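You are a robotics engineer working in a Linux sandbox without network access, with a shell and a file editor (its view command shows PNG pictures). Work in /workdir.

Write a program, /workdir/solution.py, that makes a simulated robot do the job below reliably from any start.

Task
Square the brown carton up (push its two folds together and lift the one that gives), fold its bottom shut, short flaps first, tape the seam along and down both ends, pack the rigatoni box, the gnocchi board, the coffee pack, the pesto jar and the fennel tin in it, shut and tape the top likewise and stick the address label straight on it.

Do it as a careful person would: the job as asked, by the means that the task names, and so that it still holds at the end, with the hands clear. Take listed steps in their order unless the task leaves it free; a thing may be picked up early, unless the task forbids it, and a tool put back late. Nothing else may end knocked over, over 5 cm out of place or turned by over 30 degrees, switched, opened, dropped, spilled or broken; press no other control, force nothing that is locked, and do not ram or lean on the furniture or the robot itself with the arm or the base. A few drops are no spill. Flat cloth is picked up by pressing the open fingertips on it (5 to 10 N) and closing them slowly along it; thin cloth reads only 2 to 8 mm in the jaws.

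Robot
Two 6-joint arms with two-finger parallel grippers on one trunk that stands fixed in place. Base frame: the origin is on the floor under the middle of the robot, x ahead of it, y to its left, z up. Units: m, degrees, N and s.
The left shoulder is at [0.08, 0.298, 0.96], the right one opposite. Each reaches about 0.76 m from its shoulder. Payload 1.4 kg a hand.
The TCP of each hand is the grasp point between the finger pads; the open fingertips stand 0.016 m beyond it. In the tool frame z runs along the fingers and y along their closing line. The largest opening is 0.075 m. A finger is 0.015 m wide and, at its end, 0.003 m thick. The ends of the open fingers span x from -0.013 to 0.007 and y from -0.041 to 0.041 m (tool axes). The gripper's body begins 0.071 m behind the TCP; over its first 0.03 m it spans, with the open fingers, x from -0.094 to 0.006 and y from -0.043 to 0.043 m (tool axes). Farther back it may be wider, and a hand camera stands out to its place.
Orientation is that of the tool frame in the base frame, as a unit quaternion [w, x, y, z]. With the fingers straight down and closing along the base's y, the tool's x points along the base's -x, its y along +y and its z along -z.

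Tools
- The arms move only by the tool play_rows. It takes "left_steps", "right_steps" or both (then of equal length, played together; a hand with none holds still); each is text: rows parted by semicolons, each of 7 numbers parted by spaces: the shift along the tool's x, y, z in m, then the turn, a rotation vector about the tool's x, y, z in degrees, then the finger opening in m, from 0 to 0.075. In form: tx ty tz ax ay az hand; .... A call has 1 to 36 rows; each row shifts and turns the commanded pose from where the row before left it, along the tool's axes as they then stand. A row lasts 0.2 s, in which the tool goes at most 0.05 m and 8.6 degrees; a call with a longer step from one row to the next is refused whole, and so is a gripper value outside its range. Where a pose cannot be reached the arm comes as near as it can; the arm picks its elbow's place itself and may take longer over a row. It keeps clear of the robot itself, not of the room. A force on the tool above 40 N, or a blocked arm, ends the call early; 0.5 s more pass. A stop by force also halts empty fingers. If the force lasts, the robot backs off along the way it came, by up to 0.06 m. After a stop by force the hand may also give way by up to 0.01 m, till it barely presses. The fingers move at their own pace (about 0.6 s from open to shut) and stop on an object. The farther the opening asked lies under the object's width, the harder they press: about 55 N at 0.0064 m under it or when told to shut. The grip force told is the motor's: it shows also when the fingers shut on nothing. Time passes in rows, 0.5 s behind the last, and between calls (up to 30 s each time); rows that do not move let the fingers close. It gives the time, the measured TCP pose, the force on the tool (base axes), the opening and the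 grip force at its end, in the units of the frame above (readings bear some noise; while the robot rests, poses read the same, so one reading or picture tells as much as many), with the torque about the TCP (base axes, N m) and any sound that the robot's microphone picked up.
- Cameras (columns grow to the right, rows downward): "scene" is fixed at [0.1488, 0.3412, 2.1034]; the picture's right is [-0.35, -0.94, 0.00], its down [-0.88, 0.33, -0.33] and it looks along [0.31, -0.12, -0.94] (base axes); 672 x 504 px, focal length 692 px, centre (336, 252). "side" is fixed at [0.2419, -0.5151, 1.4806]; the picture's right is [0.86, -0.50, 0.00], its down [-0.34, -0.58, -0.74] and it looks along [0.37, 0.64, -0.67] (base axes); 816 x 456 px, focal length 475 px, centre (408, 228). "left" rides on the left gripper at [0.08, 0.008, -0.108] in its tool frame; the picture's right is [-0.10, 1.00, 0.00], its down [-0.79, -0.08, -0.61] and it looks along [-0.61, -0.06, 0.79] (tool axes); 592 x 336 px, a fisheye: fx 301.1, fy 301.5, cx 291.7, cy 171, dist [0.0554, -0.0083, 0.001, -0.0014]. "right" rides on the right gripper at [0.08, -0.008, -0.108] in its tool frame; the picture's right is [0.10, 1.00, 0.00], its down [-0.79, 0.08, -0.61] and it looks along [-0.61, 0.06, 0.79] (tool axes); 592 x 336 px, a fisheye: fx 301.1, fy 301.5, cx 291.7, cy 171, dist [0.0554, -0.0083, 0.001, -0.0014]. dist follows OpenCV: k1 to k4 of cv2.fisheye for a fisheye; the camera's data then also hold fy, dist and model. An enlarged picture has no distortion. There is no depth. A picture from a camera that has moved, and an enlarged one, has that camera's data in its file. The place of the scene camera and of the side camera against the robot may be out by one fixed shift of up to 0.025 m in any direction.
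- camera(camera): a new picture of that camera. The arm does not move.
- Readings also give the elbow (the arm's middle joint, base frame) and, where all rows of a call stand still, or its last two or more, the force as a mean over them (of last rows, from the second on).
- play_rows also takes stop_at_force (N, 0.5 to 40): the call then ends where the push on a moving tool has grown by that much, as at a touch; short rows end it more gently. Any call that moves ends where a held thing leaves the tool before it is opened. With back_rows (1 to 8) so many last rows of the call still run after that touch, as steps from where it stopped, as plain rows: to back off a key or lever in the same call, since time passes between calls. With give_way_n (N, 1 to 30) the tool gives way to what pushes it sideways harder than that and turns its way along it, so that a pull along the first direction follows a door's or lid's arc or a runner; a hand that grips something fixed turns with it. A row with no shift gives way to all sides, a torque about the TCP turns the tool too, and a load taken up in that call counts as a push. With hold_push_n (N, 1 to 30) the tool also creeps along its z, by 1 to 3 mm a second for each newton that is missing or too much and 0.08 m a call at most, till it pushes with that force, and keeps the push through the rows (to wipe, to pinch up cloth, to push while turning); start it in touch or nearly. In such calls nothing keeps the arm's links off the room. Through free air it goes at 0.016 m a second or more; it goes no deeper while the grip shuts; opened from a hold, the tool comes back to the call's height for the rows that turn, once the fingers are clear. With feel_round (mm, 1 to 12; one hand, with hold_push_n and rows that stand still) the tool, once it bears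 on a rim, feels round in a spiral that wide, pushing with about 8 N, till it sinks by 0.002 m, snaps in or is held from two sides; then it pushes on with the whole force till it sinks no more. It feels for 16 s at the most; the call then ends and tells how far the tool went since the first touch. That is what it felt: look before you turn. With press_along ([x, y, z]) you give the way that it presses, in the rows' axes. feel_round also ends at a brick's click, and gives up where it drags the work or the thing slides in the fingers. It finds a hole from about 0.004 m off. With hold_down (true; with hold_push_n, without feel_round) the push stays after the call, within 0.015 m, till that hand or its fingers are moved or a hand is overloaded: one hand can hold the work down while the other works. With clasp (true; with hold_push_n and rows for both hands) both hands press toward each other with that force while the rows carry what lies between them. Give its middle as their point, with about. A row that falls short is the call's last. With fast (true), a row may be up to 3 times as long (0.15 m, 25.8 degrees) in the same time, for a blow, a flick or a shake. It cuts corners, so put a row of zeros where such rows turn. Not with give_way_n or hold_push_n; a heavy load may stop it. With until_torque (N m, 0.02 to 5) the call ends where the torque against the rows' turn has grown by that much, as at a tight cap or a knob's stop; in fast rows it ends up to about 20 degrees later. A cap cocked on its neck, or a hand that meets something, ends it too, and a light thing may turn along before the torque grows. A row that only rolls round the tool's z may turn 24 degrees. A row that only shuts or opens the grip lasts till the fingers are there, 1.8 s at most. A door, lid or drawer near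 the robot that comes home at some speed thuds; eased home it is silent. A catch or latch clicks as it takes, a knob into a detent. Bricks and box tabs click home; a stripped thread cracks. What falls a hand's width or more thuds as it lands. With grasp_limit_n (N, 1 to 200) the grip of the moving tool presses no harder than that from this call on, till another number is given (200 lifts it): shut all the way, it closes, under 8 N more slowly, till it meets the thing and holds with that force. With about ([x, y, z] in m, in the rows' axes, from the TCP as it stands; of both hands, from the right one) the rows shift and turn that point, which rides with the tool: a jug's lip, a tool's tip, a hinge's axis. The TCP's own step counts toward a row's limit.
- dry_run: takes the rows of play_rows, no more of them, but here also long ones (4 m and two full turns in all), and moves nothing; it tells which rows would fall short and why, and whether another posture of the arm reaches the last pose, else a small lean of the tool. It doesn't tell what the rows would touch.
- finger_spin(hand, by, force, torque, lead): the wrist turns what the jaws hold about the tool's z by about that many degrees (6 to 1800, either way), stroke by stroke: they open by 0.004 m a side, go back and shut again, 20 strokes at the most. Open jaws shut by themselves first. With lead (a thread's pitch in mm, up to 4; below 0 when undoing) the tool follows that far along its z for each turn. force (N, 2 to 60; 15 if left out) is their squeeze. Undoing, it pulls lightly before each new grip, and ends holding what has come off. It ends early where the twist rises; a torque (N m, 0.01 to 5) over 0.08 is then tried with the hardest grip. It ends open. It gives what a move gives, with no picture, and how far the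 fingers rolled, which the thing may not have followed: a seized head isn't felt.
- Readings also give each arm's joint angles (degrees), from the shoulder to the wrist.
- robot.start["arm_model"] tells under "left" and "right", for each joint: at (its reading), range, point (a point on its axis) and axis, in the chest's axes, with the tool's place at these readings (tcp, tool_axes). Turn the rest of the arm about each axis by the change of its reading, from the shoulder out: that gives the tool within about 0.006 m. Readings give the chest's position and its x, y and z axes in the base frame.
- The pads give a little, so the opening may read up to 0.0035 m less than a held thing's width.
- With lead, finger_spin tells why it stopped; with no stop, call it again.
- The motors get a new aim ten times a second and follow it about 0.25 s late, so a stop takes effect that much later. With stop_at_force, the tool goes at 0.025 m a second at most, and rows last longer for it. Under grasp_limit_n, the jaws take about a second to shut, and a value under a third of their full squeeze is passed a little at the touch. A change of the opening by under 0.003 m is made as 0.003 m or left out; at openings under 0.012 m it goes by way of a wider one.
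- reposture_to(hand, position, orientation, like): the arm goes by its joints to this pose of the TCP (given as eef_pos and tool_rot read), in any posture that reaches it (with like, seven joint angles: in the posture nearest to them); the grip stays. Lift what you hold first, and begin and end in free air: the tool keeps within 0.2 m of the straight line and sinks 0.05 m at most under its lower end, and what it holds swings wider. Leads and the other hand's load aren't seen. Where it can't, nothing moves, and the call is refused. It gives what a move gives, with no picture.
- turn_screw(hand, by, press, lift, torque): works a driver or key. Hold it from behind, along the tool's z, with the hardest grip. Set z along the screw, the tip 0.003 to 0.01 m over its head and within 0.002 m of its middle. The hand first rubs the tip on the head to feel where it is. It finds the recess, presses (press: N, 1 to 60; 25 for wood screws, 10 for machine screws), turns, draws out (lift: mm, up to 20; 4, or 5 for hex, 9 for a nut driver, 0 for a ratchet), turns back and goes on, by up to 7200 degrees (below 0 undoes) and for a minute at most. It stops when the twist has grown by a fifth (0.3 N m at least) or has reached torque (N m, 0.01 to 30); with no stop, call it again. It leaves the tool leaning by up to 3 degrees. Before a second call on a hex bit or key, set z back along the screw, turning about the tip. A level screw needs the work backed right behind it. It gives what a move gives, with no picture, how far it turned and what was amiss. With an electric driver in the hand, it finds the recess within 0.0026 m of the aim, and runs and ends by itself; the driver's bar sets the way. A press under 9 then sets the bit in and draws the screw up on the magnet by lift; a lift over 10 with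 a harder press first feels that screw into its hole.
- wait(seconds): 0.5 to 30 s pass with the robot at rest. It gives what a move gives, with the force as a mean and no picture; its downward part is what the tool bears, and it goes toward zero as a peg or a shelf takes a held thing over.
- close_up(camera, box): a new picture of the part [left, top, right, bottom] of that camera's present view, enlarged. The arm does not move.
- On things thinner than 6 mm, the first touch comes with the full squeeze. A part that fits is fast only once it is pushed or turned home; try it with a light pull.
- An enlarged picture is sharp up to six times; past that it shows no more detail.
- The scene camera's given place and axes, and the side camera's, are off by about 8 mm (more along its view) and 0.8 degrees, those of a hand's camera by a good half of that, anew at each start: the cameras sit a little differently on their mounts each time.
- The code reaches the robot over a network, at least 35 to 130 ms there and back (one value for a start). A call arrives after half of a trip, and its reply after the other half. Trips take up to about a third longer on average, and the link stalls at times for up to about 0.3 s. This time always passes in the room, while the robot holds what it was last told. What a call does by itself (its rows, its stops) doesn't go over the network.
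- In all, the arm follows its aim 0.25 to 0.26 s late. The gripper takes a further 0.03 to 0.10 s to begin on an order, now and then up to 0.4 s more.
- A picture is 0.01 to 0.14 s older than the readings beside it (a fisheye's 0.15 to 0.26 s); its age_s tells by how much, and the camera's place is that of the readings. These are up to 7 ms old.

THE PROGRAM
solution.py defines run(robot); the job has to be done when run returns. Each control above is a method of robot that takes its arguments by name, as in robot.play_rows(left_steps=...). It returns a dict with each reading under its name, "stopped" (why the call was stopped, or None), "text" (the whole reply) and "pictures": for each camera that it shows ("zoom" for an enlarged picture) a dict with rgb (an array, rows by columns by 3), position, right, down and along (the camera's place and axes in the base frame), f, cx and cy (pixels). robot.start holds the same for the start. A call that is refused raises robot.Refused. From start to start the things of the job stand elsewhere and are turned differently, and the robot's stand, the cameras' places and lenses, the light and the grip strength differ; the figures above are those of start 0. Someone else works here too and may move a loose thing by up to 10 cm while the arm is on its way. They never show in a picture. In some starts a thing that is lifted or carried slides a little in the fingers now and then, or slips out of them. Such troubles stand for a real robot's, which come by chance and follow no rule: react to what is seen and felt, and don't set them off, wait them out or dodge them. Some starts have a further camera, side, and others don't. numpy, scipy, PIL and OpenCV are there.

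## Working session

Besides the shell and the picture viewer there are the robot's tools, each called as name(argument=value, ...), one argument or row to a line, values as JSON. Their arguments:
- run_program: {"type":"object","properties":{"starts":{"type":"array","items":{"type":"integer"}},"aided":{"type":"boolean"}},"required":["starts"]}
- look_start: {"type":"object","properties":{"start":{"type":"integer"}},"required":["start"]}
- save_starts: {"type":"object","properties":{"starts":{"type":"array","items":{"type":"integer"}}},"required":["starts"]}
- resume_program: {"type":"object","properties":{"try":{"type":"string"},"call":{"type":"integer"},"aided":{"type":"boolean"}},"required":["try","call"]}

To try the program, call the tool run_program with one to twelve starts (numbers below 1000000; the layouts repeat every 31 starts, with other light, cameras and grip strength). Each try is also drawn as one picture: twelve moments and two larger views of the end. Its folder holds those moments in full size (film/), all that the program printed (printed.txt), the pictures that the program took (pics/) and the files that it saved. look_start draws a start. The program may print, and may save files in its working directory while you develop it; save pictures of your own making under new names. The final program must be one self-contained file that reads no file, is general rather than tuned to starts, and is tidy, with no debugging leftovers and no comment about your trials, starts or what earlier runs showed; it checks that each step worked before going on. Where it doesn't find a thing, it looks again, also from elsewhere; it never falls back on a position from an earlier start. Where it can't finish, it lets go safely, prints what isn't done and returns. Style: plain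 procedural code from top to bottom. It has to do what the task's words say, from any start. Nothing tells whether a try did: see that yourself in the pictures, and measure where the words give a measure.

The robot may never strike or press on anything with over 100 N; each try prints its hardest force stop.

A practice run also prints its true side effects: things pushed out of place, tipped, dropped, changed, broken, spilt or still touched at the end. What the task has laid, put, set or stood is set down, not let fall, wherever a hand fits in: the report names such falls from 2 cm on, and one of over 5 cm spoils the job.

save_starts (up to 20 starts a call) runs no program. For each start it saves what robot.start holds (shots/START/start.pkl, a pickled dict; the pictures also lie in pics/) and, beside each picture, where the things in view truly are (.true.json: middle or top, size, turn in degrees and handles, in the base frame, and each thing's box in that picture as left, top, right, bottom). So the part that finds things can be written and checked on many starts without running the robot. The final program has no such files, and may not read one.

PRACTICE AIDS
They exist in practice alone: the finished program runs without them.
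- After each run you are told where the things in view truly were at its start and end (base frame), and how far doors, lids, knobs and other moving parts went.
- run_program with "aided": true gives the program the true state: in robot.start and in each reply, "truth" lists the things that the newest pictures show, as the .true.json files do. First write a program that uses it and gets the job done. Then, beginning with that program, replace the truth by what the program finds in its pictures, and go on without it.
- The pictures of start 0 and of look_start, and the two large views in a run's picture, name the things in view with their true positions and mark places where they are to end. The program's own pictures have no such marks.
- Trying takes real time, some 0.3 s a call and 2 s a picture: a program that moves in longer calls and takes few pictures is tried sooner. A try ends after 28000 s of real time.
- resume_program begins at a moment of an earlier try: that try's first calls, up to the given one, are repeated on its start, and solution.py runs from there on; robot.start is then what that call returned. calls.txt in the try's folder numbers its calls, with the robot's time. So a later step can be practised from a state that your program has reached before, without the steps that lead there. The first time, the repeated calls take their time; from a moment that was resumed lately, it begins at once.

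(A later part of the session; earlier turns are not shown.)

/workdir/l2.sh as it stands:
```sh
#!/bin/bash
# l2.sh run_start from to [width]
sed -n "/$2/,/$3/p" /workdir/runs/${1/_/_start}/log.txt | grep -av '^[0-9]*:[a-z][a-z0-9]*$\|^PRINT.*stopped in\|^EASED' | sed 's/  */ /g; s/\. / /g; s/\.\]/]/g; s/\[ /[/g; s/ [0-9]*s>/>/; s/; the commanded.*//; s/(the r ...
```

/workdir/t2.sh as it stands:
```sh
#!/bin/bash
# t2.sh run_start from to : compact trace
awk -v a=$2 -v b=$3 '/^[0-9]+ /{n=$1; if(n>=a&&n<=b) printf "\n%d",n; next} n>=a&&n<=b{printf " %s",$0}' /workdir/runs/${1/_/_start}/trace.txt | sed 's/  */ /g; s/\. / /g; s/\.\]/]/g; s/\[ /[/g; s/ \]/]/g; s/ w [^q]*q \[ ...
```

View /workdir/v/m.png

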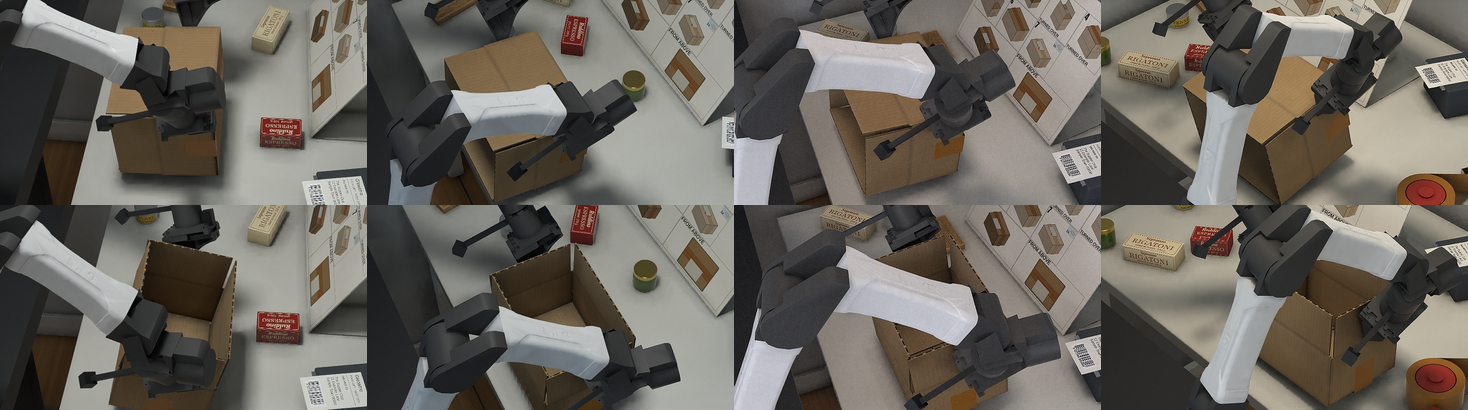

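```bash
cd /workdir; ./t2.sh 061_4 274 285 150; echo; ./t2.sh 061_4 199 207 150 | grep ' l '
```

```text
274 l [.447 -.06 .941] e [10 1 -5] ff [0 0 -25] F [1 0 20]
275 r [.298 -.02 .926] e [1 0 -4] ff [0 0 -1] F [0 1 -3]
276 l [.447 -.06 .941] e [10 2 -5] ff [-2 2 -25] F [0 -1 22] r [.304 -.024 .925] e [15 -31 12] ff [5 -4 -1] F [-3 4 -1]
277 r [.328 -.044 .917] e [16 5 23] ff [5 -4 -1] F [-9 8 8]
278 r [.335 -.05 .897] e [23 27 40] ff [3 -5 -2] F [-11 8 12]
279 r [.336 -.051 .883] e [27 33 50] ff [3 -5 -2] F [-13 9 18]
281 r [.334 -.05 .881] e [34 43 56] ff [3 -3 0] F [-6 6 11]
282 r [.333 -.048 .879] e [20 31 28] ff [2 -1 0] F [-5 4 2]  ['heard: snap']
283 r [.297 -.019 .987] e [5 -3 1] ff [0 0 0] F [0 -2 -8]
284 l [.459 .075 1.1] e [1 2 -3] ff [0 0 0] F [-4 -1 -4]
285 r [.368 -.077 1.037] e [3 -2 -2] ff [0 0 0] F [-3 -2 -10]

203 l [.176 .284 .99] e [2 1 3] ff [0 0 0] F [0 2 -2] r [.176 -.284 .99] e [3 0 -1] ff [0 0 0] F [1 -1 2]
205 l [.352 .093 1.051] e [1 3 1] ff [0 0 0] F [-2 2 -3] r [.352 -.327 1.051] e [2 0 -3] ff [0 0 0] F [-3 1 -2]
```

```bash
cd /workdir; for s in 12 17 11; do echo -n "$s: "; ./l2.sh 061_$s '<s5' 'END' 2300; done; for s in 1 10; do echo -n "$s: "; ./l2.sh 061_$s '<s5' '<s6' 900;  ./l2.sh 061_$s '<s8' 'END' 900; done; tail -8 runs/061_start12/log.txt | head -5 | cut -c1-150
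```

```text
12: <s5 327>|!! 328 row 11 (left): the arm was blocked (forearm on something outside)|329:STOP bbf=90 btf=7 ftf=-2 lbf=90 rbf=90 rw=90|!! 331 the left forearm leant on something, up to 12 N| ~~~~^^^^^^^| File "solution.py", line 2128, in main| whole(robot)| ~~~~~^^^^^^^| File "solution.py", line 1992, in run| box = steps[0][1](box)| File "solution.py", line 1841, in pack_goods| seen = [name for name in find_goods(box, errands) if errands[name] < 8]| ~~~~~~~~~~^^^^^^^^^^^^^^| File "solution.py", line 1741, in find_goods| seen = [name for name in names if spot_good(pic, name, False)]| ~~~~~~~~~^^^^^^^^^^^^^^^^^^| File "solution.py", line 1709, in spot_good| areas = [(S.goods[name].p, 0.12)] * (name in S.goods) + [((0.48, 0.12), (0.29, 0.43))]| ~~~~~~~^^^^^^|KeyError: 'pesto jar'||END 334 613.1
17: <s5 321>|r pes 1.7/6/-6|in [-1 -2 -3]|l rig 1.5/-0/2|miss rigatoni box|rig 1.27 e[-1 3] 1 0.12 0.05|r rig 1.4/-2/1|in [0 0 -3]|l gno 1.6/1/2|r gno 1.4/-1/0|in [-0 -2 -1]|l fen 0.6/-38/6|PRINT 398 the fennel tin moved|l fen 0.6/-37/4|r fen 1.3/4/-1|in [-0 5 7]|l cof 1.1/-11/-4|!! 443 row 10 (left): the arm was blocked|444:STOP bbf=90 fbf=90 lbf=90 rw=90|!! 447 row 3 (left): the arm was blocked (forearm on something outside)|448:STOP bbf=90 rbf=90 rw=90|!! 449 row 3 (left): the arm was blocked (forearm on something outside)|450:STOP bbf=90 rbf=90 rw=90|pack_goods find_goods go_to_rest get_to|!! 451 the left forearm leant on something, up to 27 N | hardest press of base, trunk or arm so far: 45 N|!! 452 row 3 (left): the arm was blocked|453:STOP bbf=90 rbf=90 rw=90|!! 454 the left forearm leant on something, up to 10 N | hardest press of base, trunk or arm so far: 45 N|!! 455 row 3 (left): the arm was blocked (forearm on something outside)|456:STOP bbf=90 rbf=90 rw=90|END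 456 883.7
11: <s5 343>|l pes 1.7/-6/2|miss pesto jar|pes 1.26 e[9 10] -36 0.05 0.05|l pes 1.1/-23/-12|pes 1.35 e[232 137] -64 0.05 0.05|l rig 1.6/3/-0|!! 381 row 3 (left): F 40 N |382:STOP bbf=90 fbf=90 lbf=90|rig 1.38 e[-13 -9] -1 0.12 0.05|pes 1.35 e[230 138] -63 0.05 0.05|r rig 1.1/41/-1|PRINT 392 the rigatoni box moved|rig 1.39 e[-18 -8] -1 0.12 0.05|pes 1.35 e[231 138] -64 0.05 0.05|r rig 1.0/33/-1|PRINT 401 the rigatoni box moved|rig 1.35 e[-7 -5] 11 0.12 0.05|pes 1.35 e[231 138] -64 0.05 0.05|l rig 0.8/-8/23|PRINT 410 the rigatoni box moved|pes 1.35 e[239 148] -61 0.05 0.05|l fen 1.4/-2/1|pes 1.33 e[239 148] -59 0.05 0.05|r fen 1.0/-60/9|PRINT 432 the fennel tin moved|pes 1.35 e[238 148] -59 0.05 0.05|l fen 0.8/-2/-1|pes 1.34 e[239 149] -58 0.05 0.05|r fen 1.7/-3/3|in [-5 4 -4]|pes 1.33 e[238 150] -57 0.05 0.05|l rig 0.8/-4/7|!! 475 row 2 (left): F 40 N |476:STOP bbf=90 fbf=90 lbf=90|rig 1.41 e[3 -5] 9 0.12 0.05|pes 1.34 e[262 145] -49 0.05 0.05|l rig 0.9/-4/23|PRINT 486 the rigatoni box moved|pes 1.35 e[261 145] -49 0.05 0.05|l rig 0.9/-6/18|pes 1.34 e[266 145] -46 0.05 0.05|l rig 1.0/-4/-8|pes 1.34 e[270 146] -49 0.05 0.05|l cof 1.7/-5/1|pes 1.35 e[270 146] -49 0.05 0.05|miss coffee pack|l cof 1.3/-0/1|pes 1.35 e[271 147] -48 0.05 0.05|miss coffee pack|cof 1.03 e[0 2] -0 0.08 0.05|l cof 1.7/-1/1|cof 1.35 e[0 2] 1 0.08 0.05|pes 1.35 e[257 175] -46 0.05 0.05|r cof 1.4/1/-1|in [-2 4 1]|pes 1.35 e[256 177] -23 0.05 0.05|plan pes 3|l pes 1.1/35/2|PRINT 579 the pesto jar moved|pes 1.33 e[255 177] -24 0.05 0.05|l gno 1.6/-6/-1|gno 1.56 e[-8 -6] -10 0.12 0.05|miss pesto jar|pes 1.34 e[51 221] -64 0.05 0.05|l gno 1.3/10/7|pes 1.44 e[-27 91] 4 0.05 0.05|l gno 1.6/-0/1|pes 1.34 e[59 124] 35 0.05 0.05|l gno 1.7/-4/1|gno 1.60 e[-10 -5] -8 0.12 0.05|miss pesto jar|pes 1.10 e[2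 -14] -60 0.05 0.05|r gno 1.0/16/-8|!! 646 row 2 (right): the held thing left the tool|647:STOP bbf=90 fbf=90 lbf=90|gno 1.40 e[56 -381] 49 0.12 0.05|miss pesto jar|pes 1.07 e[11 -7] -65 0.05 0.05|plan pes 28|l pes 1.0/39/-12|PRINT 657 the pesto jar moved|gno 1.38 e[56 -382] 49 0.12 0.05|miss pesto jar|pes 1.07 e[11 -7] -65 0.05 0.05|plan pes 28|l pes 0.9/37/-9|PRINT 667 the fingers did not get round the pesto jar|gno 1.40 e[83 -409] 49 0.12 0.05|miss pesto jar|pes 1.12 e[3 -7] 62 0.05 0.05|L677 44,-16/0 s0
1: <s5 329>|!! 330 row 12 (left): the arm was blocked|331:STOP bbf=90 lbf=90 rbf=90 rw=90|!! 333 the left forearm leant on something, up to 7 N|cof 1.37 e[1 4] -0 0.08 0.05|l cof 1.6/-4/2|miss coffee pack|cof 1.09 e[1 3] 1 0.08 0.05|l cof 1.6/-1/-1|miss coffee pack|r cof 1.3/-3/3|in [1 -0 -0]|l gno 1.7/-0/-1|rig 1.40 e[-0 3] 1 0.12 0.05|l gno 1.4/4/-2|l gno 1.6/-0/-2|rig 1.39 e[1 4] -1 0.12 0.05|l gno 1.4/4/-2|l gno 1.6/-2/-1|l gno 1.3/47/2|PRINT 450 the gnocchi board moved|l gno 1.4/4/-2|r gno 1.3/16/4|in [1 -0 -0]|l rig 1.5/-6/-2|r rig 1.3/-2/3|in [1 -1 1]|l fen 1.5/-3/3|r fen 1.5/-6/-0|in [7 8 8]|l pes 1.5/-3/-0|miss pesto jar|pes 1.18 e[2 1] 32 0.05 0.05|r pes 1.2/6/2|!! 560 row 5 (right): the held thing left the tool|561:STOP bbf=90 fbf=90 lbf=90|miss pesto jar|pes 1.16 e[4 3] 33 0.05 0.05|l pes 1.1/-30/-2|PRINT 572 the pesto jar moved|miss pesto jar|pes 1.18 e[3 2] 37 0.05 0.05|l pes 
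<s8 842>|label add 1.76 e[-0 -0] 90|L849 45,-4/-13 s0.65|<label 849>|still 1.76 0|label w 0.00|left 0.34|L878 45,-4/-13 s0.61|stuck 1.94 [6 2 0] 0.1|END 883 1688.3
10: <s5 335>|l rig 1.0/-1/1|miss rigatoni box|rig 1.27 e[1 1] 1 0.12 0.05|r rig 1.1/1/0|in [1 -1 8]|l pes 0.6/11/-18|PRINT 373 the pesto jar moved|l pes 1.7/-3/3|miss pesto jar|pes 1.12 e[3 2] -80 0.05 0.05|r pes 1.1/8/-1|!! 399 row 4 (right): the held thing left the tool|400:STOP bbf=90 fbf=90 lbf=90|miss pesto jar|pes 1.13 e[6 2] -84 0.05 0.05|r pes 1.0/23/-2|in [0 0 -2]|l cof 1.7/1/-1|miss coffee pack|cof 1.15 e[-1 0] -0 0.08 0.05|r cof 1.1/1/-1|in [2 0 1]|l fen 1.4/2/-0|r fen 1.6/-1/-3|in [1 -0 1]|l gno 0.9/1/-3|r gno 1.2/0/1|in [1 0 2]|L512 43,-17/0 s0.69|<s6 512>
<s8 655>|label add 1.66 e[2 -1] 90|L662 39,2/-25 s0.86|<label 662>|still 1.67 0|label w 0.0|left 0.36|L691 39,2/-25 s0.86|stuck 1.89 [-5 4 0] 0.4|END 696 1362.5
    areas = [(S.goods[name].p, 0.12)] * (name in S.goods) + [((0.48, 0.12), (0.29, 0.43))]
              ~~~~~~~^^^^^^
KeyError: 'pesto jar'

EASED right 56 break_creases [ 0.45 -0.4   0.95] [-21.  55.  35. 100.  67. -31.] 15deg 0mm
```

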